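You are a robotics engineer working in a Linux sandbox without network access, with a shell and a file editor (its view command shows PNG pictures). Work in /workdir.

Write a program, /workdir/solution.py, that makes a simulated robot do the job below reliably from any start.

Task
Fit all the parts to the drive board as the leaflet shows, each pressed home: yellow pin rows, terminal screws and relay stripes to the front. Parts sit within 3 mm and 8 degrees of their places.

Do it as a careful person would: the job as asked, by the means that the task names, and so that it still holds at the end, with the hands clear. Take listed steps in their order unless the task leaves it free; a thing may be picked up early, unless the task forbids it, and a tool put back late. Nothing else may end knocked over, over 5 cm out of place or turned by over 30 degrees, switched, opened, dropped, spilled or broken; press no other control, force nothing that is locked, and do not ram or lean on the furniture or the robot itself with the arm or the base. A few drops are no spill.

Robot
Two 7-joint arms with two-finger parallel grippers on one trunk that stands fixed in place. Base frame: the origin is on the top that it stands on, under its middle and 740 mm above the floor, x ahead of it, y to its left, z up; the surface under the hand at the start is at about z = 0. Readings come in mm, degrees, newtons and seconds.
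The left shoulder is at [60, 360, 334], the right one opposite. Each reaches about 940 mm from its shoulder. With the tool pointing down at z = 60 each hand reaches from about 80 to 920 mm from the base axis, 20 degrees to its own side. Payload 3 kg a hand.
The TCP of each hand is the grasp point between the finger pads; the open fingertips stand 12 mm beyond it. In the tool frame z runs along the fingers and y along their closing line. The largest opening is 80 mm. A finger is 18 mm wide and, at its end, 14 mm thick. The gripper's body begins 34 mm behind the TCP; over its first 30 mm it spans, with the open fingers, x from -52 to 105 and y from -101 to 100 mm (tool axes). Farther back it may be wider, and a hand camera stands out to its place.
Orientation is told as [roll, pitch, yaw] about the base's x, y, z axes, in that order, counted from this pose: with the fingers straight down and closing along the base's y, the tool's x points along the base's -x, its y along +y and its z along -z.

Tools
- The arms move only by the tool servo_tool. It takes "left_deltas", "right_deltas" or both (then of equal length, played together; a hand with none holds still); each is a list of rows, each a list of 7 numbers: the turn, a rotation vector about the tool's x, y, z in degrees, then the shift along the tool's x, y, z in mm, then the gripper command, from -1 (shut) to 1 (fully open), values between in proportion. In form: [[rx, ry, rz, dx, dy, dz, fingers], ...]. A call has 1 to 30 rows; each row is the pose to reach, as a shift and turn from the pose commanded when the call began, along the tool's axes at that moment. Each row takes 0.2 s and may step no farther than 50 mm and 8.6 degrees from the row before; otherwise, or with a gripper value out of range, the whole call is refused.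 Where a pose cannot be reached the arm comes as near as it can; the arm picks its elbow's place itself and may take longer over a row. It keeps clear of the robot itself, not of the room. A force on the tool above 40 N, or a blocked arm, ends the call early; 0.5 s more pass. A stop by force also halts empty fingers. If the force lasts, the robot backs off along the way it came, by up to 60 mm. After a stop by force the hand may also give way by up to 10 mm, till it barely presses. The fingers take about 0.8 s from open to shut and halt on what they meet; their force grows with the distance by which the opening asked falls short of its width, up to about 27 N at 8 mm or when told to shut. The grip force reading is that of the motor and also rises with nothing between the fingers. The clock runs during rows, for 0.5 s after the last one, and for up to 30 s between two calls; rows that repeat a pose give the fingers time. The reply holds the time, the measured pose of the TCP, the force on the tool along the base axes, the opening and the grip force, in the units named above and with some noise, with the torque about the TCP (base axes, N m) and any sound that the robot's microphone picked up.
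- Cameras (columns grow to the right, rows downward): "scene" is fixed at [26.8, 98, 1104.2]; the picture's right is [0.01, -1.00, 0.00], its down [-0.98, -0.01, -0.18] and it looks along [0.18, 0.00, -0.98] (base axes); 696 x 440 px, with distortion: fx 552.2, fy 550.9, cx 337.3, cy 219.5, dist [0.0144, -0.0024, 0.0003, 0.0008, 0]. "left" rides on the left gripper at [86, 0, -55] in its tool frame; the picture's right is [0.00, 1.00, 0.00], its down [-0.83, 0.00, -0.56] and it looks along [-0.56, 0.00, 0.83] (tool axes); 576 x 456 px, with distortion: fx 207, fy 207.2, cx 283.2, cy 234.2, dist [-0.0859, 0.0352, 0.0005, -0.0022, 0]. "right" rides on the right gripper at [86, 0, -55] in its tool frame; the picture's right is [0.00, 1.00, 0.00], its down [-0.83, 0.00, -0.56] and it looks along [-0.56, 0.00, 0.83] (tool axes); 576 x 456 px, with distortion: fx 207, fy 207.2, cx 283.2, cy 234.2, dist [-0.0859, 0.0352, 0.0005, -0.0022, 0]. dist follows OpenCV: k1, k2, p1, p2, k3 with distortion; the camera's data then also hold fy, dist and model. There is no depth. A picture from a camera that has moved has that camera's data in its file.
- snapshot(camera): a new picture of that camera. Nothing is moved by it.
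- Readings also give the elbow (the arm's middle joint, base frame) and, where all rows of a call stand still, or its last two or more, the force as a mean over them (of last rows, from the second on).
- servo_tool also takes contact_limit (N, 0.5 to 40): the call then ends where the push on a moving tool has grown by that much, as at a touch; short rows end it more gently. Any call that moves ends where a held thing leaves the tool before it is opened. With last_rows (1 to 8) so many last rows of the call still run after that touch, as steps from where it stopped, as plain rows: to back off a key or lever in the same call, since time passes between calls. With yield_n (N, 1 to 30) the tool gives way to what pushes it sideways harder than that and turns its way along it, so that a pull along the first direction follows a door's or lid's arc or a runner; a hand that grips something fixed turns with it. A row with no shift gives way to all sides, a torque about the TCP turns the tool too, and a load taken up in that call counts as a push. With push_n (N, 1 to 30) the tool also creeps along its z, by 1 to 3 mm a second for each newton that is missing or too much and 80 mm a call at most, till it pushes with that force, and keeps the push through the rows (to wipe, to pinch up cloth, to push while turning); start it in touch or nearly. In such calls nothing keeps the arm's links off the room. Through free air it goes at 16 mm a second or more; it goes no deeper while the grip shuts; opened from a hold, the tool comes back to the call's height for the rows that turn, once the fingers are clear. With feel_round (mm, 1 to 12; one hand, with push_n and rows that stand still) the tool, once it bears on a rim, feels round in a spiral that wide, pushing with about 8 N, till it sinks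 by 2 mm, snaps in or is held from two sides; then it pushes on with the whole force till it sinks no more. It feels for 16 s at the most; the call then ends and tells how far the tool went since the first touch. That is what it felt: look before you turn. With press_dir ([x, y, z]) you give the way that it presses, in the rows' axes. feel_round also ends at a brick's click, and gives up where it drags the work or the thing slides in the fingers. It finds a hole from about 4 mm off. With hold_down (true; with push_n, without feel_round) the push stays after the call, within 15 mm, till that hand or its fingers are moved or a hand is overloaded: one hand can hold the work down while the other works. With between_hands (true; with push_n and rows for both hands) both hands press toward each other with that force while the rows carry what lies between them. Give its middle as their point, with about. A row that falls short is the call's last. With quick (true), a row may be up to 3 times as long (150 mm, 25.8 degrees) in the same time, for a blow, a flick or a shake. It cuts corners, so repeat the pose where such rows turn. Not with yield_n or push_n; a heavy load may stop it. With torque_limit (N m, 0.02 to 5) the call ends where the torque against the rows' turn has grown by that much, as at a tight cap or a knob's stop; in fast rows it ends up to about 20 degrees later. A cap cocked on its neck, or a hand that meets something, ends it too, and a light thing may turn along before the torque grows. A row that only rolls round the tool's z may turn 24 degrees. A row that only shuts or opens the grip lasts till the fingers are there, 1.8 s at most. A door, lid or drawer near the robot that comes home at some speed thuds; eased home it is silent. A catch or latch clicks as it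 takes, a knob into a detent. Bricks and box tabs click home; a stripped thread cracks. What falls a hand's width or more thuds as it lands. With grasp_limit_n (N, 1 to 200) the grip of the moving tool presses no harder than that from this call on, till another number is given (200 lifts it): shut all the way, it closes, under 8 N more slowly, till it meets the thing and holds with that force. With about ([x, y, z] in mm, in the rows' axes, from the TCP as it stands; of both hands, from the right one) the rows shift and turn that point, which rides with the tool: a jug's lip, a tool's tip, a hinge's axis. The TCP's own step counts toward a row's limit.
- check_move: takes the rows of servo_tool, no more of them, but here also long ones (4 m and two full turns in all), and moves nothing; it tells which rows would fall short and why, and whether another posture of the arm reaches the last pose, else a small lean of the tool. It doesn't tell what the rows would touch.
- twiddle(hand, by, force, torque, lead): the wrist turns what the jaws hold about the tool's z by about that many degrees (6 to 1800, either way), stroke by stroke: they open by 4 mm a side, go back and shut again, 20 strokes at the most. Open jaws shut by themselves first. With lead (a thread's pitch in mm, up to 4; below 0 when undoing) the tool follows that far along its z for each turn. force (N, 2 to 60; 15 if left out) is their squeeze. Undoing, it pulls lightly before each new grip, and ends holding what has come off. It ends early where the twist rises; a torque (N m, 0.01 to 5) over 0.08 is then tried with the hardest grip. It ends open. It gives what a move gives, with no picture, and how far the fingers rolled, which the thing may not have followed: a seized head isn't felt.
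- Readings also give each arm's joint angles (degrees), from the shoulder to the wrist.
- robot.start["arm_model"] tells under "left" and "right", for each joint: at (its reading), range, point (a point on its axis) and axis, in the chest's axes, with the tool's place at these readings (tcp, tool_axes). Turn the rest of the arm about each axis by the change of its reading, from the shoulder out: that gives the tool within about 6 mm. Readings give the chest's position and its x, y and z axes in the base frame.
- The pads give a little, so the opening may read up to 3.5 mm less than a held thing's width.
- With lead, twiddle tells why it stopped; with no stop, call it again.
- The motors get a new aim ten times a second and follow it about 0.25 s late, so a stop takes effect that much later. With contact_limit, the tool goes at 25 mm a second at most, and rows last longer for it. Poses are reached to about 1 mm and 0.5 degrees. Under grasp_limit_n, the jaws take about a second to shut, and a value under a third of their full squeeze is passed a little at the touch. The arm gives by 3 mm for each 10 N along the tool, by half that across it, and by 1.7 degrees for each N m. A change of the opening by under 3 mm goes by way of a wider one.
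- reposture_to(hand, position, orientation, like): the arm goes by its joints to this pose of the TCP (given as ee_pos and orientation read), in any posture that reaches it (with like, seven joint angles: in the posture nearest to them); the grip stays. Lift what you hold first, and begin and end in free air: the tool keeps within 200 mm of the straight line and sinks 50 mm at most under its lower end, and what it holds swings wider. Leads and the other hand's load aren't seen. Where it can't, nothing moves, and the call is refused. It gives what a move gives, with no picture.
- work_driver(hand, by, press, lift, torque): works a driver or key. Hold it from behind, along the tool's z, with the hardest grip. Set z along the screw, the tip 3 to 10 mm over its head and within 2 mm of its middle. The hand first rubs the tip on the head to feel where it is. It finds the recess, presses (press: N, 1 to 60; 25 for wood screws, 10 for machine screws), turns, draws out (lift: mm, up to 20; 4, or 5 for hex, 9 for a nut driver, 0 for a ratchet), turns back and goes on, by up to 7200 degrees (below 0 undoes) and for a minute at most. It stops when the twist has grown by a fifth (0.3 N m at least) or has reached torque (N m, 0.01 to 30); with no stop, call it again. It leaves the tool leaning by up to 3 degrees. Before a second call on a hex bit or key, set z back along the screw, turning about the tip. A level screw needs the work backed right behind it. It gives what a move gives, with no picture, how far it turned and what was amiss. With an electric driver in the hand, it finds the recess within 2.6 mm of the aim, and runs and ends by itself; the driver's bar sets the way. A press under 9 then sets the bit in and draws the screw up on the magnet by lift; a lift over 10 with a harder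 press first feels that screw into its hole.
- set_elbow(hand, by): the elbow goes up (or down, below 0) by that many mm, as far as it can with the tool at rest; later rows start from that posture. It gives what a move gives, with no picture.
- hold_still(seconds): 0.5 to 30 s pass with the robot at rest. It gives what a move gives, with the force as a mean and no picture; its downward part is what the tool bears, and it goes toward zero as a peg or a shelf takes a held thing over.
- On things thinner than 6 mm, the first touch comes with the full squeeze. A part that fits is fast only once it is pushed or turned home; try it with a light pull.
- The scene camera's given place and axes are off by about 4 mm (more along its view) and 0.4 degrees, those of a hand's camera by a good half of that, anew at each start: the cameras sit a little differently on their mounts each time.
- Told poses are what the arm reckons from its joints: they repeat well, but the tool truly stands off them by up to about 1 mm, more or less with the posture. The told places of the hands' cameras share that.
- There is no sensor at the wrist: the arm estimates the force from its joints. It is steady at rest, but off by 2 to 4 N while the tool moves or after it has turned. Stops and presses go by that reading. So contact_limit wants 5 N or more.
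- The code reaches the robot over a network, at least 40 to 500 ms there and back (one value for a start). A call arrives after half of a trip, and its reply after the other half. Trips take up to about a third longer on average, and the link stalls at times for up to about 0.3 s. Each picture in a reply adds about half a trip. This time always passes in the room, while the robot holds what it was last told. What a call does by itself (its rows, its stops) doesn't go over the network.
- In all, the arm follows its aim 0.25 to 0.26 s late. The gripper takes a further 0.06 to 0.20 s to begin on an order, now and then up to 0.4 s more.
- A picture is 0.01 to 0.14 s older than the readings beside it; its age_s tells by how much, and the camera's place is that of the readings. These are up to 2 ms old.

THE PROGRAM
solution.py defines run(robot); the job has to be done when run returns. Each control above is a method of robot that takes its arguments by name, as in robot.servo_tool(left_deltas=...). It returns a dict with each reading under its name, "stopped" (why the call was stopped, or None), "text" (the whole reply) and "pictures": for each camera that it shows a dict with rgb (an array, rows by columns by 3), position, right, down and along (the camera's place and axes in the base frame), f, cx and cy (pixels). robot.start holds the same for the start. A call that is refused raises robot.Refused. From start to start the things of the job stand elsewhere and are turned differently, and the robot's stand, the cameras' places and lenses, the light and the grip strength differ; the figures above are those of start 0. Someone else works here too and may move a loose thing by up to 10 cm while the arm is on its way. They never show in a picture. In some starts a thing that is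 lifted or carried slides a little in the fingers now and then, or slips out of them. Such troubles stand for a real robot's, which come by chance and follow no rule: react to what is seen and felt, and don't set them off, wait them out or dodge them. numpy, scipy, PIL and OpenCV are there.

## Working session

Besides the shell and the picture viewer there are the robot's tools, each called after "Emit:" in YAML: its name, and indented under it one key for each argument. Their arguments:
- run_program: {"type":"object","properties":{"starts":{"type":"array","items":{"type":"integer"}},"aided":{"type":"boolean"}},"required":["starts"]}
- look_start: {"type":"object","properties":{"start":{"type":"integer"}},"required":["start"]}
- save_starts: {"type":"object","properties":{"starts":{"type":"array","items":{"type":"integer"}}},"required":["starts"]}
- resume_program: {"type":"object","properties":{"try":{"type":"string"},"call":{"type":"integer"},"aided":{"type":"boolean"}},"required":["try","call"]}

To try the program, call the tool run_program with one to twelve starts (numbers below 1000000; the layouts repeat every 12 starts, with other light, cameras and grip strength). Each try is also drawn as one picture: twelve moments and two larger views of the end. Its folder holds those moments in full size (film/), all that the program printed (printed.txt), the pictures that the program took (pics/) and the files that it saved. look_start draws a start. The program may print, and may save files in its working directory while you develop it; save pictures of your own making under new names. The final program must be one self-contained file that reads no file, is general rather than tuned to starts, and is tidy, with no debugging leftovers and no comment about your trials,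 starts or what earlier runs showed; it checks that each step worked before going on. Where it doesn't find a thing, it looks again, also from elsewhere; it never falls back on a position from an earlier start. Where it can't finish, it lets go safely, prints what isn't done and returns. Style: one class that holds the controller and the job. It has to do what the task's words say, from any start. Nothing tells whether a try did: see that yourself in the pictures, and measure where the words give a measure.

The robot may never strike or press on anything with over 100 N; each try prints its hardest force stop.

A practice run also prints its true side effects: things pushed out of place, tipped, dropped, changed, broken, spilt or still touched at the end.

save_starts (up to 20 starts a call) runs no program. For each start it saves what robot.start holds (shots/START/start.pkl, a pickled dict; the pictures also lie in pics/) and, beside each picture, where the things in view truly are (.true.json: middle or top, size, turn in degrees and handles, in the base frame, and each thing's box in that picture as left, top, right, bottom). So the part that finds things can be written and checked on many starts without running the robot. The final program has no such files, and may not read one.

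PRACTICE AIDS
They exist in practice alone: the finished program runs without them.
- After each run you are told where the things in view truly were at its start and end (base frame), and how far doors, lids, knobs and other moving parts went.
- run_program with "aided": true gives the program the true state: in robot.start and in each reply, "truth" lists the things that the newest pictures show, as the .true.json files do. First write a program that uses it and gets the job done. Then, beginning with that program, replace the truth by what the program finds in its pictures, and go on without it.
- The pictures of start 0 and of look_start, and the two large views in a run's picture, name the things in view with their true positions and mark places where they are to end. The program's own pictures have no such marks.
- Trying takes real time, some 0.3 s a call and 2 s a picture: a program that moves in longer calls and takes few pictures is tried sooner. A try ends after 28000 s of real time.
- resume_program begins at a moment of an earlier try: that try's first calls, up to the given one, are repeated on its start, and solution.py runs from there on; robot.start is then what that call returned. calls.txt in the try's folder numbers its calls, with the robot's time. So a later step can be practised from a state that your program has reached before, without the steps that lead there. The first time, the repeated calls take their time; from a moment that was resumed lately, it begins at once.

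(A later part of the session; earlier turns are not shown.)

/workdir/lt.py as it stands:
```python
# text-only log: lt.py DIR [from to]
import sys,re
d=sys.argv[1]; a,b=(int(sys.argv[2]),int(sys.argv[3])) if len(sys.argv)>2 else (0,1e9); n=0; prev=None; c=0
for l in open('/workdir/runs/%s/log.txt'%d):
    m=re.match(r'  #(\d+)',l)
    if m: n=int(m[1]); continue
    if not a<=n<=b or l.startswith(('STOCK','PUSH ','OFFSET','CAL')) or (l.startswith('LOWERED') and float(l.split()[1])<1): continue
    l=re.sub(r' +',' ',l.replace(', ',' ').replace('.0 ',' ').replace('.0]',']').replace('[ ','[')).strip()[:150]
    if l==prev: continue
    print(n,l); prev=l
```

```bash
cd /workdir && cat src/j_plan.py src/g_grasps.py src/c_board.py
```

```text
    # ------------------------------------------------------------ planning

    def arm_cost(self, site, arm, index):
        key = arm.name, site.grasps.way[index]
        if key not in site.strains:
            site.strains[key] = self.postures_for(arm, approach(site, index))[1].min(initial=np.inf)
        return max(site.strains[key] - 35, 0) / 50

    def transfer(self, start, goals, limit):
        """The best arm and grasp to take a part from a site to one of some others; None if it costs over the limit."""
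        grasps, best = start.grasps, None
        for goal in goals:
            left = np.flatnonzero(grasps.weakness + start.costs + goal.costs < limit)
            while len(left):
                costs = grasps.weakness[left] + start.costs[left] + goal.costs[left]
                left = left[np.argsort(costs)][:(costs < limit).sum()]
                if not len(left):
                    break
                unchecked = [site for site in (start, goal) if not site.openings[left[0]]]
                if unchecked:
                    check_room(unchecked[0], left[unchecked[0].openings[left] == 0][:250])
                    continue
                for arm in self.arms_for(start.pose[:3, 3]):
                    cost = costs.min() + .3 * (arm is not self.arm)
                    for site in (start, goal):
                        cost += self.arm_cost(site, arm, left[0]) if cost < limit else 0
                    if cost < limit:
                        best, limit = Record(arm=arm, start=start, goal=goal, index=left[0], cost=cost), cost - .2
                left = left[grasps.way[left] != grasps.way[left[0]]]
        return best

    def bare_spots(self, thing, near):
        """Some roomy spots on the table and on the pads, not far from a point."""
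        others = [other.boxes for other in self.things if other is not thing]
        spots, obstacles = [], joined(taller(self.obstacles(thing), PAD_HEIGHT + 1), *others)
        for level in self.bare:
            room = sphere_gaps(level * (1, 1, 0) + 15 * Z, 0, obstacles).min(-1)
            worth = np.where(room > 40, np.minimum(room, 120) - .15 * np.linalg.norm(level - near, axis=1), -np.inf)
            for _ in range(3):
                if worth.max(initial=-np.inf) > -np.inf:
                    spots.append(level[worth.argmax()])
                    worth[np.linalg.norm(level - spots[-1], axis=1) < 80] = -np.inf
        return spots

    def stops(self, thing, near):
        """Places where a part can be set down: its pose when it is let go and when it has come to rest."""
        model, spots, stops = thing.model, self.bare_spots(thing, near), []
        for landing in landings_of(model.name):
            poses = [leaning(landing[1], Z) @ leaning(up, landing[1]) @ shift(-model.middle) for up in landing]
            poses = [shift(0, 0, -carry(pose, model.corners)[..., 2].min()) @ pose for pose in poses]
            places = [shift(spot) @ turn(Z, yaw) for spot in spots for yaw in range(0, 360, 45)]
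            stops += [place @ poses for place in self.random.permutation(places)[:24]]
        return stops

    def plan(self, thing, socket):
        """The next move of a part: into its socket, or else to a stop on its way there."""
        model, obstacles, home = thing.model, self.obstacles(thing), self.home(socket)
        homes = [site_of(model, home @ twin, obstacles, in_socket=True) for twin in model.twins]
        stops = self.stops(thing, home[:3, 3])
        site = functools.lru_cache(200)(lambda stop, at_rest: site_of(model, stops[stop][at_rest], obstacles))

        def least_cost(pose):
            return 2 + 2 * thing.moves + (1.5 if pose[2, 2] > .7 else 6 if pose[2, 2] > -.7 else 15)

        def best_move(start, count, turned, limit):
            """The first move of a good way with up to so many stops; at the first one it is turned, or not."""
            best = None if start.skew else self.transfer(start, homes, min(limit, 14))
            for stop, (_, pose) in enumerate(stops if count else ()):
                limit = min(limit, .85 * best.cost) if best else limit
                suits = {True: pose[2, 2] > start.pose[2, 2] + .4, False: pose[2, :3] @ start.pose[2, :3] > .75}
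                if suits.get(turned, any(suits.values())) and limit > least_cost(pose) + 1:
                    move = self.transfer(start, [site(stop, 0)], min(limit - least_cost(pose), 18))
                    if move and move.cost + onward(stop, count - 1) < limit:
                        best, move.cost = move, move.cost + onward(stop, count - 1)
            return best

        @functools.cache
        def onward(stop, count):
            move = best_move(site(stop, 1), count, True, 50)
            return 2 + 2 * thing.moves + difference(*stops[stop])[1] / 20 + (move.cost if move else np.inf)

        starts = [site_of(model, thing.pose, obstacles, skew=skew) for skew in (0, 15, -15, 30, -30, 45, -45)]
        for count, start in itertools.product((1, 2, 3), starts):
            move = best_move(start, count, False if start.skew else None, 60)
            if move:
                return move
        raise Setback(f'there is no way to take up the {model.name}')

    def home(self, socket):
        return self.board @ shift(socket.x, socket.y, socket.height - socket.depth)


# ---------------------------------------------------------------- ways to hold a part

HOVER = 30.  # how far over its place a part is taken up or brought in
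FINGER_CORNERS = np.array([(-9, 0, FINGER_END, 1), (9, 0, FINGER_END, 1)], np.float32)
HAND_CORNERS = np.array([pose @ (*corner * half, 1) for pose, half in zip(*HAND_BODY) for corner in CORNERS], np.float32)


@functools.lru_cache(2)
def grasps_of(name):
    """Poses of the tool in a part's frame that hold it, with the width and the weakness of each.

    Those that are turned alike share a number, their way. The lever is how far the hold is off the part's axis.
    """
    model, found = model_of(name), []
    for side in (shift(model.middle) @ pose for pose in (turn(Z, 90), np.eye(4), turn(X, 90))):
        low, high = (bound(carry(inverse(side), model.corners), 1) for bound in (np.min, np.max))
        cells = plane(turn(X, 90), model.radius, model.radius, .8).reshape(-1, 3)
        over = ((cells[:, None] >= low) & (cells[:, None] <= high))[..., ::2].all(-1)
        cells, over = cells[over.any(1)].astype(np.float32), over[over.any(1)]
        faces = np.where(over, np.array([high[:, 1], -low[:, 1]], np.float32)[:, None], -99).max(-1)[:, None]
        for angle in range(0, 360, 5):
            across, _, along = carry(turn(Y, -angle), cells).astype(np.float32).T
            places = plane(shift(0, 0, along.min() + 2) @ turn(X, 90), np.abs(across).max() + 7, 12, 1.)[:, ::2]
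            places = places.reshape(-1, 3).astype(np.float32)
            within = np.minimum(9 - np.abs(across - places[:, :1]), FINGER_END - along + places[:, 2:])
            reach = np.where(within > -1.5, faces, -99).max(-1)
            touch = np.clip(within / 2 + .25, 0, 1) * ((faces > reach[..., None] - .8).all(0) & (along > places[:, 2:] - 6))
            firm = touch.sum(1) > 7
            places, reach, touch = places[firm], reach[:, firm], touch[firm]
            places[:, 1] = (reach[0] - reach[1]) / 2
            lever = np.linalg.norm(carry(side, touch @ cells / touch.sum(1)[:, None])[:, :2], axis=1)
            for flip in (0, 180):
                poses = np.tile(turn(Z, flip), (len(places), 1, 1))
                poses[:, :3, 3] = places
                found.append(dict(poses=side @ turn(Y, angle) @ poses, width=reach.sum(0), lever=lever,
                                  weakness=15 / np.sqrt(touch.sum(1)), way=np.full(len(places), len(found))))
    return Record(**{key: np.concatenate([some[key] for some in found]).astype(np.float32) for key in found[0]})


@functools.cache
def landings_of(name):
    """Ways to set a part down: the direction that is up when it is let go, and the one when it has come to rest."""
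    model = model_of(name)
    corners = model.corners.reshape(-1, 3) - model.centre

    def settled(up):
        for _ in range(60):
            ups = unit(up + .03 * SIGHTS)
            up = ups[(ups @ corners.T).min(1).argmax()]
        return (model.rests @ up).argmax()

    landings = [(up, up) for index, up in enumerate(model.rests)
                if all(settled(unit(up + .1 * way)) == index for way in (X, Y, Z, -X, -Y, -Z))]
    for axis in (X, Y, -X, -Y):
        ups = [turn(axis, angle)[2, :3] for angle in range(0, 140, 5)]
        ends = [settled(up) for up in ups]
        landings += [(ups[k - 2], model.rests[ends[k - 2]]) for k in range(4, len(ups))
                     if ends[k - 4] == ends[k - 1] != ends[k]]
    return sorted(landings, key=lambda landing: -landing[0][2] - 2 * landing[1][2])


def site_of(model, pose, obstacles, in_socket=False, skew=0):
    """A place of a part, with the cost of each grasp there as far as it is known.

    With a skew, the grasps are turned about the upright by that angle and take the part by its corners.
    """
    grasps, corners = grasps_of(model.name), carry(pose, model.corners.reshape(-1, 3))
    pose = about(carry(pose, model.centre), turn(Z, skew)) @ pose
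    ups = np.einsum('i,nij->nj', pose[2].astype(np.float32), grasps.poses)
    usable = (ups[:, 2] < -.33) & ((FINGER_CORNERS @ ups.T).min(0) > corners[:, 2].min() - 1)
    usable[usable] = (HAND_CORNERS @ ups[usable].T).min(0) > 1
    costs = (np.arccos(np.clip(-ups[:, 2], -1, 1)) / .8) ** 2 + grasps.lever / (4 if in_socket else 30) + abs(skew) / 30
    return Record(pose=pose, corners=corners, obstacles=within_reach(obstacles, pose[:3, 3], 230), grasps=grasps,
                  costs=np.where(usable, costs, np.inf).astype(np.float16), openings=np.zeros(len(costs), np.float16),
                  in_socket=in_socket, skew=skew, strains={})


def finger_gap(tools, openings, obstacles):
    """For N poses of the tool, each with its own opening, the gap between the fingers and some boxes."""
    poses, halves = finger_boxes(0)
    poses = np.tile(poses, (len(tools), 1, 1, 1))
    poses[..., 1, 3] += np.sign(poses[..., 1, 3]) * openings[:, None] / 2
    return box_gap(tools[:, None] @ poses, halves, obstacles, 3)


def check_room(site, index):
    """Adds the want of room to the costs of some grasps at a site, and chooses how far the fingers open."""
    tools = site.pose @ site.grasps.poses[index]
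    near, raised = within_reach(site.obstacles, site.pose[:3, 3], 110), shift(0, 0, 3) @ tools

    def cost(gap, least, ample, weight):
        return np.where(gap < least, np.inf, weight * np.maximum(1 - gap / ample, 0) ** 2)

    spans = 2 * np.abs(site.corners @ tools[:, :3, 1].T - dot(tools[:, :3, 1], tools[:, :3, 3])).max(0)
    openings = spans + np.array([(7, 5) if site.in_socket else (11, 7, 4)]).T
    open_costs = [cost(finger_gap(raised, opening, near), .6, 3, 4) + .5 * k ** 2 for k, opening in enumerate(openings)]
    site.openings[index] = np.choose(np.argmin(open_costs, 0), openings)
    site.costs[index] += (np.min(open_costs, 0) + cost(tool_gap(tools, HAND_BODY, site.obstacles, 12), 1.5, 12, 3)
                          + cost(finger_gap(tools, site.grasps.width[index], near), .1, 3, .5))


def approach(site, index):
    """The tool's pose over a site and at it."""
    tool = site.pose @ site.grasps.poses[index]
    tool[:3, :3] = Rotation.from_matrix(tool[:3, :3]).as_matrix()
    return shift(HOVER * unit(Z - tool[:3, 1] * tool[2, 1])) @ tool, tool


# ---------------------------------------------------------------- the drive board
# Its frame lies in the middle of its face, with x to the right and y to the back.

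BOARD_HEIGHT = 21.5
BOARD_HALF = (112, 75)
LABELS = (  # the print on the board: text, x, y, width, height
    ('MOTOR A', -84.3, 43.5, 26.5, 4.1), ('MOTOR B', -44.6, 43.5, 26.3, 4.1), ('MOTOR C', -4.3, 43.5, 26.7, 4.1),
    ('DRIVER A', -84.05, -5.1, 27.8, 4.1), ('DRIVER B', -44.3, -5., 27.6, 4.1), ('DRIVER C', -4.1, -4.9, 27.6, 4.1),
    ('RELAY A', 42.1, 34.7, 24.7, 4.1), ('RELAY B', 41.9, -9.2, 24.4, 4.1), ('12 V IN', 89.5, 43.6, 19.1, 4.1),
    ('10 A', 89.7, 6.95, 11.6, 4.1), ('15 A', 89.65, -24.95, 11.6, 4.1), ('20 A', 89.4, -56.9, 11.9, 4.1),
    ('PROCESSOR', -65.85, -59.6, 28.6, 3.2), ('GYRO', -8.2, -55.85, 17., 4.1), ('RADIO', 42.05, -57.1, 18., 4.1),
    ('BALL', -91.5, -69.35, 16., 4.6), ('ROBOT', -70.5, -69.3, 22., 4.6), ('DRIVE', -49., -69.25, 18.2, 4.6),
    ('BOARD', -26.6, -69.25, 22., 4.6), ('REV C', -2.65, -69.2, 18.5, 4.6))
PRINT_STEP = .33
SOCKETS = [  # in the leaflet's order, with how deep the part goes in
    Record(name=name, x=x, y=y, length=length, width=width, height=height, depth=depth)
    for name, places, length, width, height, depth in (
        ('white radio module', [(42, -42)], 28, 22, 8.5, 6),
        ('purple gyro module', [(-8, -42)], 20.5, 19.5, 8.5, 6),
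        ('blue processor module', [(-66, -42)], 43, 27, 8.5, 6),
        ('red driver module', [(-84, 8), (-44, 8), (-4, 8)], 23, 17, 8.5, 6),
        ('yellow blade fuse', [(90, -46)], 21, 7.5, 8.5, 6.5),
        ('blue blade fuse', [(90, -14)], 21, 7.5, 8.5, 6.5),
        ('red blade fuse', [(90, 18)], 21, 7.5, 8.5, 6.5),
        ('orange terminal plug', [(90, 54)], 13, 11.6, 8.5, 8),
        ('green terminal plug', [(-84, 54), (-44, 54), (-4, 54)], 18, 11.6, 8.5, 8),
        ('black relay', [(42, 52), (42, 8)], 18, 25, 10.5, 9))
    for x, y in places]
SOCKET_BOXES = boxes_of([(s.x - s.length / 2, s.x + s.length / 2, s.y - s.width / 2, s.y + s.width / 2, 0, s.height)
                         for s in SOCKETS])
BOARD_BOXES = boxes_of([(-142, 142, -85, 85, -BOARD_HEIGHT, -15.5), (-112, 112, -75, 75, -1.6, 0),
                        (111, 127, -56, 56, -15.5, 3), (-127, -111, -56, 56, -15.5, 3)])


@functools.cache
def print_of(text, width, height):
    """A label as it looks from above."""
    sheet = Image.new('L', (700, 120))
    ImageDraw.Draw(sheet).text((10, 10), text, 255, ImageFont.load_default(72), stroke_width=2)
    ink = np.array(sheet.crop(sheet.getbbox()), np.float32)
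    size, rim = np.array(ink.shape[::-1]), 30
    grid = plane(np.eye(4), width / 2 + 1, height / 2 + 1, PRINT_STEP)[..., :2] / (width, -height)
    return sample(cv2.GaussianBlur(np.pad(ink, rim), None, 4), grid * size + (size - 1) / 2 + rim)


def peak_of(scores):
    """The best score of a map and its offset from the middle (rightward, upward), between the cells."""
    row, column = np.add(np.unravel_index(scores[1:-1, 1:-1].argmax(), np.subtract(scores.shape, 2)), 1)
    before, best, after = np.transpose([scores[row, column - 1:column + 2], scores[row - 1:row + 2, column]])
    between = np.clip((before - after) / np.minimum(before - 2 * best + after, -1e-6) / 2, -1, 1)
    return best[0], ((column, row) + between - np.array(scores.shape[::-1]) // 2) * (1, -1)


def find_labels(view, board, reach):
    """The labels that a view shows near their places: their spots on the board and the rays to them."""
    found = []
    for text, x, y, width, height in LABELS:
        pixels = project(view, plane(board @ shift(x, y, 0), width / 2 + 1 + reach, height / 2 + 1 + reach, PRINT_STEP))
        patch = sample(view.rgb, pixels)[..., 0].astype(np.float32)
        score, offset = peak_of(cv2.matchTemplate(patch, print_of(text, width, height), cv2.TM_CCOEFF_NORMED))
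        spot = board @ shift(*(x, y) + offset * PRINT_STEP, 0)
        if score > .62 and in_sight(view, project(view, plane(spot, width / 2 + 2, 4, 2))).all():
            found.append(((x, y, 0), sample(view.lens.rays, project(view, spot[:3, 3])[None, None])[0, 0]))
    return found


def calibration(views, board, reach):
    """Corrects an arm's frame and its camera's mount so that its views agree on the board's print.

    Returns both and the number of labels that agree.
    """
    found = [(view.told, *label) for view in views for label in find_labels(view, board, reach)]
    if not found:
        return np.eye(4), np.eye(4), 0
    told, spots, rays = (np.array(column) for column in zip(*found))
    doubt = np.array([.1, .1, 5, 30, 30, 2, .4, .4, .4, 3, 3, 3])

    def misses(x):
        cameras = nudge(x[:6]) @ inverse(board) @ told @ nudge(x[6:])
        local = np.einsum('nij,ni->nj', cameras[:, :3, :3], spots - cameras[:, :3, 3])
        return local[:, :2] - rays[:, :2] * local[:, 2:]

    x = np.zeros(12)
    for spread in (reach, reach / 2, 2., 1., .5, .5):
        weights = 1 / (1 + dot(misses(x), misses(x))[:, None] / spread ** 2)
        x = least_squares(lambda x: np.r_[(misses(x) * weights).ravel() / .4, x / doubt], x).x
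    agreed = (np.linalg.norm(misses(x), axis=1) < .8).sum()
    return board @ nudge(x[:6]) @ inverse(board), nudge(x[6:]), agreed
```

```bash
cd /workdir; cat devwrap.py; cat t19.py; cat t17.py | head -40; cat pu.py
```

```text
# ======================= development wrapper =======================
import time, pickle, copy
np.set_printoptions(suppress=True, precision=1, linewidth=200, legacy='1.25')
LOG = open('log.txt', 'w')
def log(*a): print(*a, file=LOG, flush=True)
def show(T): return '%s %s' % (T[:3, 3].round(1), Rotation.from_matrix(T[:3, :3]).as_euler('xyz', degrees=True).round(1))
class Spy:
    def __init__(self, robot):
        self.robot, self.start, self.Refused, self.n, self.tape = robot, robot.start, robot.Refused, 0, open('tape.pk', 'wb')
        self.t0 = time.time(); self.truth = robot.start.get('truth'); self.keep('start', {}, robot.start)
    def keep(self, name, kw, r):
        if isinstance(r, dict): r = {**r, 'pictures': {c: {k: v for k, v in p.items() if k != 'rgb'} for c, p in r.get('pictures', {}).items()}}
        pickle.dump((self.n, name, kw, r), self.tape); self.tape.flush()
    def __getattr__(self, name):
        def call(**kw):
            self.n += 1
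            try: r = getattr(self.robot, name)(**kw)
            except self.Refused as e:
                log('  #%d' % self.n, name, 'REFUSED', {k: np.round(v) if k != 'hand' and 'deltas' not in k else '' for k, v in kw.items()}, e); self.keep(name, kw, str(e)); raise
            self.keep(name, kw, r)
            if r.get('truth'): self.truth = r['truth']
            if 'time' in r:
                h = kw.get('hand') or ('left' if 'left_deltas' in kw else 'right')
                extra = {k: v for k, v in r.items() if not k.startswith(('left', 'right', 'chest', 'stop', 'hardest', 'head')) and k not in ('text', 'time', 'truth', 'pictures')}
                dq = ''
                if 'like' in kw: dq = np.abs(np.array(r[h + '_joint angles']) - kw['like']).max().round()
                elif name == 'servo_tool':
                    a = self.job; q = followed(h, a.joints()[None], np.array([a.arm.aim @ nudge(np.array(row)) for row in kw[h + '_deltas']]))[0][0, -1]
                    dq = np.abs(q - r[h + '_joint angles']).max().round()
                log('  #%d' % self.n, name[:5], h[0], len(kw.get(h + '_deltas', '')), r[h + '_ee_pos'], r[h + '_orientation'], [round(x) for x in r[h + '_joint angles']], 'dq', dq, 'F', r[h + '_force'], 'w', r[h + '_grip_width'], r[h + '_grasp_force'], r['stopped'] or '', 't', r['time'], int(time.time() - self.t0), int(time.process_time()), extra or '')
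            return r
        return call
def slim(x):
    if isinstance(x, Record) and hasattr(x, 'rgb') and hasattr(x, 'number'): return dict(view=x.number, hand=x.hand, pose=x.pose, told=x.told, clear=cv2.imencode('.png', x.clear)[1])
    if isinstance(x, Record) and hasattr(x, 'spots'): return dict(model=x.name)
    if isinstance(x, Record): return Record(**{k: slim(v) for k, v in vars(x).items() if k not in ('lens', 'patches')})
    if isinstance(x, (list, tuple)): return type(x)(slim(v) for v in x)
    return x
class Dev(Assembler):
    def __init__(self, robot):
        super().__init__(Spy(robot)); self.robot.job = self; self.events = open('events.pk', 'wb')
    def snapshot(self, picture=None):
        v = super().snapshot(picture); v.number = self.robot.n if picture is None else 0
        return v
    def event(self, kind, **kw):
        pickle.dump(slim(Record(kind=kind, n=self.robot.n, walls=self.walls, clutter=self.clutter, supports=self.supports, board=self.board, things=self.things, **kw)), self.events); self.events.flush()
_init = Setback.__init__
def _logged(self, *a): log('SETBACK', *a); _init(self, *a)
Setback.__init__ = _logged
# refit recorded examinations: t19.py NAMEPART run run ...   (run 15 = 'part' events)
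from dev import *
from multiprocessing import Pool
from t7 import err,room
def cases(d,part):
    fat=fatten(d); seen={}
    for e in loadall(d+'/events.pk'):
        if e.kind=='part' and part in e.truth['name'] and len(e.views)>2:
            e=fat(e); yield Record(n=e.n,model=model_of(e.truth['name']),views=e.views[:3],middle=np.array(e.truth['centre'])+(3,-3,4),truth=e.now,walls=room(d),supports=e.supports)
        if e.kind=='fit' and part in e.model['model']:
            k=(e.model['model'],*(e.middle/12).round()); seen[k]=seen.get(k,0)+1
            if seen[k]<=3: yield fat(e)
def job(a):
    d,part=a; R=np.random.default_rng(0); out=[]
    for e in cases(d,part):
        c=glimpsed(e.model,e.views,e.middle,groundof(e,e.middle),R).middle; f=fitted(e.model,e.views,c,groundof(e,c),R)
        t=min((t for t in e.truth if t['name']==e.model.name),key=lambda t:np.linalg.norm(e.middle-t['centre']),default=None)
        if t and np.linalg.norm(e.middle-t['centre'])>25: t=None
        f.model=e.model.name; vars(f).update(d=d.split('/')[-1],n=e.n,t=t,err=t and err(e.model,f.pose,t),c=carry(f.pose,e.model.middle)); out.append(f)
    return out
if __name__=='__main__':
    O=sum(Pool(2).map(job,[(d,sys.argv[1]) for a in sys.argv[2:] for d in rundirs(int(a))][::-1],1),[]); pickle.dump(O,open('refits.pkl','wb')); G=[]
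    for f in O:
        good=f.t and np.abs(f.err[0]).max()<2 and abs(f.err[1])<5 and abs(f.err[2])<7
        if good: G.append(f)
        else: print(f.d,f.n-1,f.model[:12],'e%.1f c%.1f r%.2f'%(f.edges,f.colour,f.rival),f.c.round(),'NONE' if not f.t else '%s y%.0f t%.0f'%(f.err[0].round(1),*f.err[1:]))
    print(len(G),'of',len(O),'sum',np.sort([f.edges+f.colour for f in G])[:5],'e',np.sort([f.edges for f in G])[:5],'c',np.sort([f.colour for f in G])[:5],'r',np.sort([f.rival for f in G])[-8:],'rms',np.std([np.r_[f.err[0],f.err[1]] for f in G],0))
# reposture refusals vs. my metrics
from dev import *
def state(d,n,E=None):
    T=loadall(d+'/tape.pk'); r=[r for k,name,kw,r in T if k<=n and isinstance(r,dict) and 'time' in r][-1]
    j=Assembler(Record(start=dict(start(0)))); j.reading=r
    e=[e for e in E or loadall(d+'/events.pk') if e.n<=n][-1]; j.walls,j.clutter,j.supports,j.board,j.things=e.walls,e.clutter,e.supports,e.board,[Record(**{**vars(t),'model':model_of(t.model['model'])}) for t in e.things]
    for j.arm in j.arms: j.arm.aim,j.arm.rest,j.arm.opening=j.tool(),j.joints(),j.width()
    return j
if __name__=='__main__':
  for d in sum((rundirs(int(a)) for a in sys.argv[1:]),[]):
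    T=loadall(d+'/tape.pk'); E=loadall(d+'/events.pk'); j=state(d,E[0].n,E); last=T[0][3]; ok=[]
    for n,name,kw,r in T:
        if name=='reposture_to':
            h=kw['hand']; a=j.arms[HANDS.index(h)]; o=j.arms[1-HANDS.index(h)]; o.rest=np.array(last[o.name+'_joint angles']); q0,q1=np.array(last[h+'_joint angles']),np.array(kw['like']); Q=np.linspace(q0,q1,30); tl,c=arm_shape(h,Q)
            g=tool_gap(tl,hand_boxes(0),joined(j.fixed,j.walls,j.clutter,j.supports),200); s=j.slack(a,Q); ow=own_gap(tl,c)
            m=(g[0],g.min(),g[-1],s.min(),s[-1],ow.min(),ow[-1],joint_room(q1).min(),tl[:,2,3].min()-min(tl[[0,-1],2,3]))
            if isinstance(r,str): print(n,h[0],q0.round().astype(int),q1.round().astype(int),np.round(kw['position']),np.round(m).astype(int),r[:12],last[h+'_grip_width'])
            else: ok.append(m)
        if isinstance(r,dict) and 'time' in r: last=r
    print(len(ok),np.sort(ok,0)[:3].round())
# pushes in a run: z, Fz per call
import sys,re
for d in sys.argv[1:]:
    on=False; name=''; last=None
    for l in open('/workdir/runs/%s/log.txt'%d):
        m=re.match(r'  #(\d+) servo (\w) (\d+) (\[.*?\]) (\[.*?\]) .* F (\[.*?\]) w',l)
        if l.startswith('FILL '): name=l[5:16]
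        if m: last='%.1f:%.0f'%(eval(m[4])[2],eval(m[6])[2])+('*' if 'snap' in l else '')+('STOP' if 'stopped' in l else ''); n=m[1]; o=eval(m[5])
        if l.startswith('PUSH '): on=True; s='#%s %s %s t%.0f %s'%(n,name,l.split()[2],max(abs(o[0]),abs(o[1])),last)
        elif on and m: s+=' '+last
        elif on: print(s); on=False
        elif 'heard' in l: print('   other',l[:8],name,l[l.index('{'):].strip())
```

```bash
cd /workdir && python3 pu.py 016_start0 | cut -c1-260 | head -40
```

```text
#161 white radio 17 t4 51.0:1 47.9:11 45.3:11 43.4:12* 42.9:1STOP
   other   #190 s white radio {'heard': 'pop'}
#194 white radio 17 t6 50.7:-0 47.7:5 45.5:13 43.4:9* 42.9:1STOP
   other   #200 s white radio {'heard': 'pop'}
#222 white radio 17 t4 50.4:2 47.4:9 45.8:14 43.8:12* 43.0:16 42.6:20 42.6:6
#242 white radio 26 t0 49.7:3 48.0:17 47.6:28 47.3:28 46.9:29 46.0:27 45.7:31 46.0:11
#258 white radio 26 t0 49.9:2 46.0:12 45.8:25 45.8:28 45.8:28 46.0:11
#352 purple gyro 17 t11 51.5:-1 48.0:6 44.6:8* 43.8:14 43.8:19 43.8:1
#505 blue proces 17 t11 49.6:-2 47.0:7 46.2:11 45.9:14 44.3:15 44.2:14 43.8:16 43.9:5
#516 blue proces 17 t12 47.1:-0 41.9:-1 39.4:8 39.1:16 39.0:16 39.0:20 39.2:4
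#540 blue proces 17 t2 52.2:3 49.4:9 48.7:14 46.8:15 46.4:19 44.7:15* 44.3:20 44.4:9
#562 blue proces 26 t0 50.4:-0 45.9:8 45.3:22 45.3:24 45.2:26 45.2:28 45.4:9
#583 blue proces 26 t0 49.2:1 45.5:11 45.3:22 45.2:27 45.2:26 45.2:27 45.1:29 45.3:10
#599 blue proces 26 t0 49.2:2 45.5:11 45.3:25 45.2:29 45.4:10
#612 blue proces 26 t0 49.0:1 45.4:12 45.2:23 45.1:26 45.1:29 45.2:11
#636 red driver  17 t27 58.4:-2 55.2:2 53.4:8 50.3:6* 49.8:10 49.7:15 49.7:3
#662 red driver  26 t0 60.9:2 57.6:16 56.7:22 56.2:24 56.1:29 56.2:10
#676 red driver  26 t0 60.1:-2 56.2:9 56.1:19 56.0:25 56.2:9
#689 red driver  26 t0 60.8:1 56.5:9 56.3:23 56.2:28 56.4:11
#702 red driver  26 t0 60.2:1 56.5:10 56.3:22 56.2:27 56.1:26 56.1:28 56.1:12
#752 red driver  26 t0 60.7:1 55.6:6 55.3:19 55.2:24 55.1:28 55.2:13
#801 red driver  17 t21 57.9:1 54.6:6 52.7:11 49.8:11* 49.4:17 49.4:17 49.0:19 49.0:9
#828 red driver  26 t0 60.2:2 57.2:12 56.9:21 56.8:26 56.4:27 55.5:26 55.0:31 55.2:11
#844 red driver  26 t0 60.3:-1 55.3:9 55.2:20 55.1:25 55.2:7
#857 red driver  26 t0 60.6:1 55.3:10 55.2:23 55.2:24 55.2:27 55.1:26 55.1:29 55.2:14
#873 red driver  26 t0 60.5:0 55.4:9 55.2:22 55.2:25 55.2:26 55.3:8
#919 red driver  26 t0 60.7:1 55.4:14 55.2:31 56.4:0
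#1038 yellow blad 17 t36 51.0:1 48.5:6 46.4:13 44.3:11* 43.4:16 42.9:18 42.9:18 42.5:15 41.5:16 40.5:17 39.2:18 39.3:5
#1158 blue blade  17 t55 48.0:-0 45.5:8 44.5:7 43.4:11 41.2:7* 40.2:14 39.3:15 39.3:15 38.4:16 38.1:20 38.2:7
#1192 blue blade  26 t0 57.5:-1 54.9:18 54.7:26 55.1:4
#1314 red blade f 17 t47 51.0:1 48.6:9 46.8:13 44.7:10* 43.8:13 43.6:17 42.2:17 42.2:16 41.3:18 40.4:18 40.5:6
#1342 red blade f 26 t0 57.5:0 54.7:17 54.3:26 54.2:28 54.7:6
#1368 orange term 17 t0 53.8:2 50.4:7 48.4:11 44.5:10* 44.4:16 44.3:19 44.3:8
#1385 orange term 26 t0 56.5:-0 53.9:19 53.8:25 53.8:27 54.0:6
#1666 green termi 17 t30 56.7:-1 53.4:1 51.7:9 50.9:12 50.5:13 47.4:10* 47.0:12 46.9:15 46.9:17 46.9:8
#1689 green termi 26 t0 56.7:3 53.8:13 53.6:22 53.5:28 53.5:28 53.5:30 53.6:13
#1716 green termi 17 t6 56.2:1 51.8:5 50.1:11 49.0:12 45.3:11* 45.1:18 45.1:18 45.1:21 45.1:9
#1737 green termi 26 t0 56.2:1 53.7:15 53.6:23 53.6:27 53.6:24 53.5:28 53.6:11
#1766 green termi 17 t1 54.4:-1 51.0:6 49.1:11 46.7:9 44.9:14* 44.9:17 44.9:3
#1783 green termi 26 t1 56.7:-1 54.1:17 54.0:23 53.9:29 54.3:2
```

```bash
cd /workdir && grep -oh "'heard': [^}]*" runs/016_start*/log.txt runs/010*/log.txt 2>/dev/null | sort | uniq -c; grep -h SETBACK runs/016_start*/log.txt | sed 's/[-0-9.]\+/N/g' | cut -c1-110 | sort | uniq -c | sort -rn; grep -n "def ray_reach" -A12 src/a_geometry.py; grep -n "def ray_spans" -A10 src/a_geometry.py; grep -n "def strain" -A10 src/a_geometry.py;  grep -n "def covered" -A8 src/*.py; grep -n "^def \|^[A-Z_]* =" src/a_geometry.py | cut -c1-150
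```

```text
      2 'heard': 'pop'
     31 'heard': 'snap'
    161 SETBACK no camera can get a view
     65 SETBACK the left arm finds no way there
     21 SETBACK the red driver module stands N mm off its height
     14 SETBACK the blue processor module stands N mm off its height
     10 SETBACK the left arm finds no way to its parking place
      6 SETBACK the right arm did not move: it found no way there; nothing moved
      6 SETBACK the left arm did not move: it found no way there; nothing moved
      5 SETBACK there is no way to take up the red driver module
      4 SETBACK the white radio module stands N mm off its height
      4 SETBACK the right arm stopped: stopped in row N (right hand): the held thing left the tool; the commanded pose
      4 SETBACK the black relay is not where it was seen
      3 SETBACK the black relay has moved
      2 SETBACK the left arm stopped: stopped in row N (left hand): the force on the tool passed its limit at N N (the
      1 SETBACK the right arm stopped: stopped in row N (right hand): the force on the tool passed its limit at N N (t
      1 SETBACK the right arm finds no way there
      1 SETBACK the red driver module has moved
      1 SETBACK the left arm stopped: stopped (left hand): the arm was blocked (forearm on something outside); the com
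      1 SETBACK the green terminal plug is not where it was seen
      1 SETBACK the blue processor module is not where it was seen
127:def ray_reach(origins, rays, boxes):
128-    """How far each ray goes till it meets one of the boxes."""
129-    reach = np.full(rays.shape[:-1], np.inf)
130-    for pose, half in zip(*boxes):
131-        enter, leave = ray_spans(carry(inverse(pose), origins), rays @ pose[:3, :3], -half, half)
132-        reach = np.where(enter < leave, np.minimum(reach, enter), reach)
133-    return reach
134-
135-
136-def box_gap(poses, halves, fixed, cap):
137-    """For each of N places of B moving boxes, the least gap to the fixed boxes (cap at most)."""
138-    fixed_poses, fixed_halves = fixed
139-    gaps = np.full(len(poses), float(cap))
120:def ray_spans(origins, rays, low, high):
121-    """How far along each ray it enters a box, and where it leaves it."""
122-    inverted = 1 / np.where(rays == 0, 1e-9, rays)
123-    a, b = (low - origins) * inverted, (high - origins) * inverted
124-    return np.maximum(np.minimum(a, b).max(-1), 0), np.maximum(a, b).min(-1)
125-
126-
127-def ray_reach(origins, rays, boxes):
128-    """How far each ray goes till it meets one of the boxes."""
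129-    reach = np.full(rays.shape[:-1], np.inf)
130-    for pose, half in zip(*boxes):
330:def strain(joints, ease):
331-    """How awkward N postures are, given the room that each has."""
332-    twist = np.maximum(np.abs(joints[:, [0, 2, 4]]) - (90, 60, 70), 0).sum(1)
333-    return np.maximum(20 - ease, 0) ** 2 / 3 + np.linalg.norm(joints * (.2, .1, .4, 0, .3, 0, 0), axis=1) + twist
src/f_room.py:132:def covered(cells, boxes, rim):
src/f_room.py-133-    """Which points of a grid lie within a rim of some boxes."""
src/f_room.py-134-    return (sphere_gaps(cells, rim, boxes) <= 0).any(-1)
src/f_room.py-135-
src/f_room.py-136-
src/f_room.py-137-def blocks_over(points, top):
src/f_room.py-138-    """Boxes that cover a patch of points closely."""
src/f_room.py-139-    pose, half = rectangle(points)
src/f_room.py-140-    local = carry(inverse(pose), points)[:, :2]
22:CORNERS = np.array(list(itertools.product((-1., 1.), repeat=3)))
25:def shift(x, y=None, z=None):
31:def turn(axis, degrees=1.):
38:def nudge(step):
43:def about(point, move):
48:def leaning(a, b):
53:def inverse(pose):
57:def carry(pose, points):
62:def rotation_vector(pose):
66:def difference(a, b):
72:def between(poses, length=12., angle=5.):
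83:def unit(vector):
87:def dot(a, b):
91:def boxes_of(spans, pose=np.eye(4)):
99:NO_BOXES = boxes_of([])
102:def joined(*box_sets):
106:def placed(pose, boxes):
110:def within_reach(boxes, point, reach):
115:def taller(boxes, height):
120:def ray_spans(origins, rays, low, high):
127:def ray_reach(origins, rays, boxes):
136:def box_gap(poses, halves, fixed, cap):
165:def sphere_gaps(centres, radii, fixed):
178:HANDS = ('left', 'right')
179:DOWN = np.diag([-1., 1., -1., 1.])
180:MIRROR = {'left': np.diag([1., -1., 1., 1.]), 'right': np.eye(4)}
181:SHOULDER = np.array([60., -360., 334.])  # of the right arm; the left arm is its mirror image
182:LINKS = ((0, 0, 0), (0, 0, -90), (0, 316, 90), (82.5, 0, 90), (-82.5, 384, -90), (0, 0, 90), (88, 0, 90))
183:TOOL_LENGTH = 207.
184:LINK_STEPS = np.array([shift(a, 0, 0) @ turn(X, twist) @ shift(0, 0, d) for a, d, twist in LINKS])
185:TOOL_STEP = shift(0, 0, TOOL_LENGTH) @ turn(Z, 180)
186:JOINT_SIGN = np.array([1., 1., 1., -1., 1., -1., 1.])
187:JOINT_ZERO = np.array([0., 0., 0., 0., 0., 180., 0.])
188:JOINT_LOW = np.array([-164., -99., -164., 6., -164., -33., -209.])
189:JOINT_HIGH = np.array([164., 99., 164., 174., 164., 179., 119.])
190:ARM_SPHERES = np.array([  # link, centre, radius
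199:SPHERE_LINK = ARM_SPHERES[:, 0].astype(int)
200:SPHERE_RADIUS = ARM_SPHERES[:, 4]
201:FINGER_END = 12.
202:CAMERA = np.array([[0, -.827, -.562, 85.7], [1, 0, 0, 0], [0, -.562, .827, -54.6], [0, 0, 0, 1]])
203:HAND_BODY = joined(
208:ARM_FEET = boxes_of([row for side in (360, -360) for row in ((-95, 45, side - 96, side + 96, 0, 40),
210:TRUNK = joined(boxes_of([(-125, 73, -27, 27, 76, 106), (-50, 50, -50, 50, 0, 30), (-45, 45, -38, 38, 0, 76)]),
212:FIXED_PARTS = joined(TRUNK, ARM_FEET, *[boxes_of([(0, 70, -96, 96, 0, 16), (0, 102, -72, 72, 0, 20),
216:def link_poses(joints):
226:def arm_shape(hand, joints):
234:def postures(hand, tool, last_joint=None, margin=1.):
269:def followed(hand, joints, tools):
286:def joint_room(joints):
291:def finger_boxes(opening):
299:def tool_gap(tools, boxes, fixed, cap=20.):
304:def hand_boxes(opening):
308:def hand_to_spheres(tools, boxes, centres, radii):
314:def spheres_gap(centres, radii, other_centres, other_radii):
321:def own_gap(tools, centres):
330:def strain(joints, ease):
```

```bash
cd /workdir && for d in 016_start0 016_start1; do python3 lt.py $d | grep -B1 "finds no way" | cut -c1-190 | uniq | head -40; done
```

```text
105 FILL white radio module 42 -42
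109 SETBACK the right arm finds no way there
--
314 PLAN left y c4.9 w1.9 width 17.8 G [-1.5 0. 19.7] [-10 1.1 s26]>[-10 0.8 s90] SOCKET
314 SETBACK the left arm finds no way there
--
916 PLAN left x c10.7 w1.7 width 9 G [-2. 6. 26.5] [-0 0.9 s8]>[-0 0 s10] skew15 @[600 -136 0] t0
916 SETBACK the left arm finds no way there
--
932 PLAN left x c6.8 w1.7 width 9 G [-2. 6. 26.5] [0 0.9 s8]>[-0 0 s10] skew15 @[600 -136 0] t0
932 SETBACK the left arm finds no way there
--
972 AGAIN d [-0.8 0.3 -0.1] r [0. -0. -0.3] e1.1 c0.8 [441.3 452.4 10.4] [-7.4 0. ] TRUE [442 452 11] -8 0
976 SETBACK the left arm finds no way there
978 AGAIN held d [0.3 0. 0.4] r [-0. 2.4 0. ] e1.2 c-0 [441.4 451.8 40.2] [7.2 2.4] TRUE [442 451 42] 6 0
982 SETBACK the left arm finds no way there
982 SETBACK the left arm finds no way to its parking place
982 SETBACK the left arm finds no way there
982 SETBACK the left arm finds no way to its parking place
982 SETBACK no camera can get a view
982 SETBACK the left arm finds no way there
--
993 PLAN left x c2.5 w1.4 width 9 G [-2. 5.2 24.5] [5 0.1 s80]>[5 0.1 s38] SOCKET
993 SETBACK the left arm finds no way there
--
2084 AGAIN d [-0.9 0.4 -0.1] r [0. 0. -0.2] e1.1 c0.9 [441.3 451.6 10.4] [6.8 0. ] TRUE [442 451 11] 6 0
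2088 SETBACK the left arm finds no way there
2090 AGAIN held d [-0.4 0.1 -0.5] r [0. 1.7 0. ] e1.3 c-0 [441.6 451.1 40.4] [6.6 1.7] TRUE [442 451 41] 6 1
2094 SETBACK the left arm finds no way there
2094 SETBACK the left arm finds no way to its parking place
2094 SETBACK the left arm finds no way there
2094 SETBACK the left arm finds no way to its parking place
2094 SETBACK the left arm finds no way there
2094 SETBACK no camera can get a view
2094 SETBACK the left arm finds no way there
--
2101 AGAIN d [0.2 -0. 0. ] r [0. -0. -0.4] e1.3 c1 [442. 451.5 10.5] [7. 0.] TRUE [443 451 11] 6 0
2105 SETBACK the left arm finds no way there
--
2121 PLAN left x c3.8 w1.4 width 9 G [-2. 5.2 24.5] [5 0 s81]>[5 0.1 s102] SOCKET
553 FILL red driver module -4 8
560 SETBACK the left arm finds no way there
--
961 FIT green terminal plug e2.7 c1.5 r0.86 rest [138. 26. 9.4] [-34.2 0. ] TRUE [138 27 10] -34 0
961 SETBACK the left arm finds no way there
--
973 AGAIN d [0.5 -0.2 -0. ] r [-0. -0. -0.5] e3 c1.6 [138.3 26.7 9.7] [-33.8 0. ] TRUE [138 27 10] -34 0
977 SETBACK the left arm finds no way there
979 AGAIN held d [-0. 0.1 0. ] r [-0. 0.6 0. ] e3 c1.5 [138.5 26.5 39.6] [-34.4 0.6] TRUE [138 27 40] -35 0
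983 SETBACK the left arm finds no way there
--
991 AGAIN d [0.3 -0.1 0. ] r [0. -0. -0.3] e2 c1.4 [138.1 25.4 9.8] [-34.6 0. ] TRUE [138 27 10] -35 0
995 SETBACK the left arm finds no way there
```

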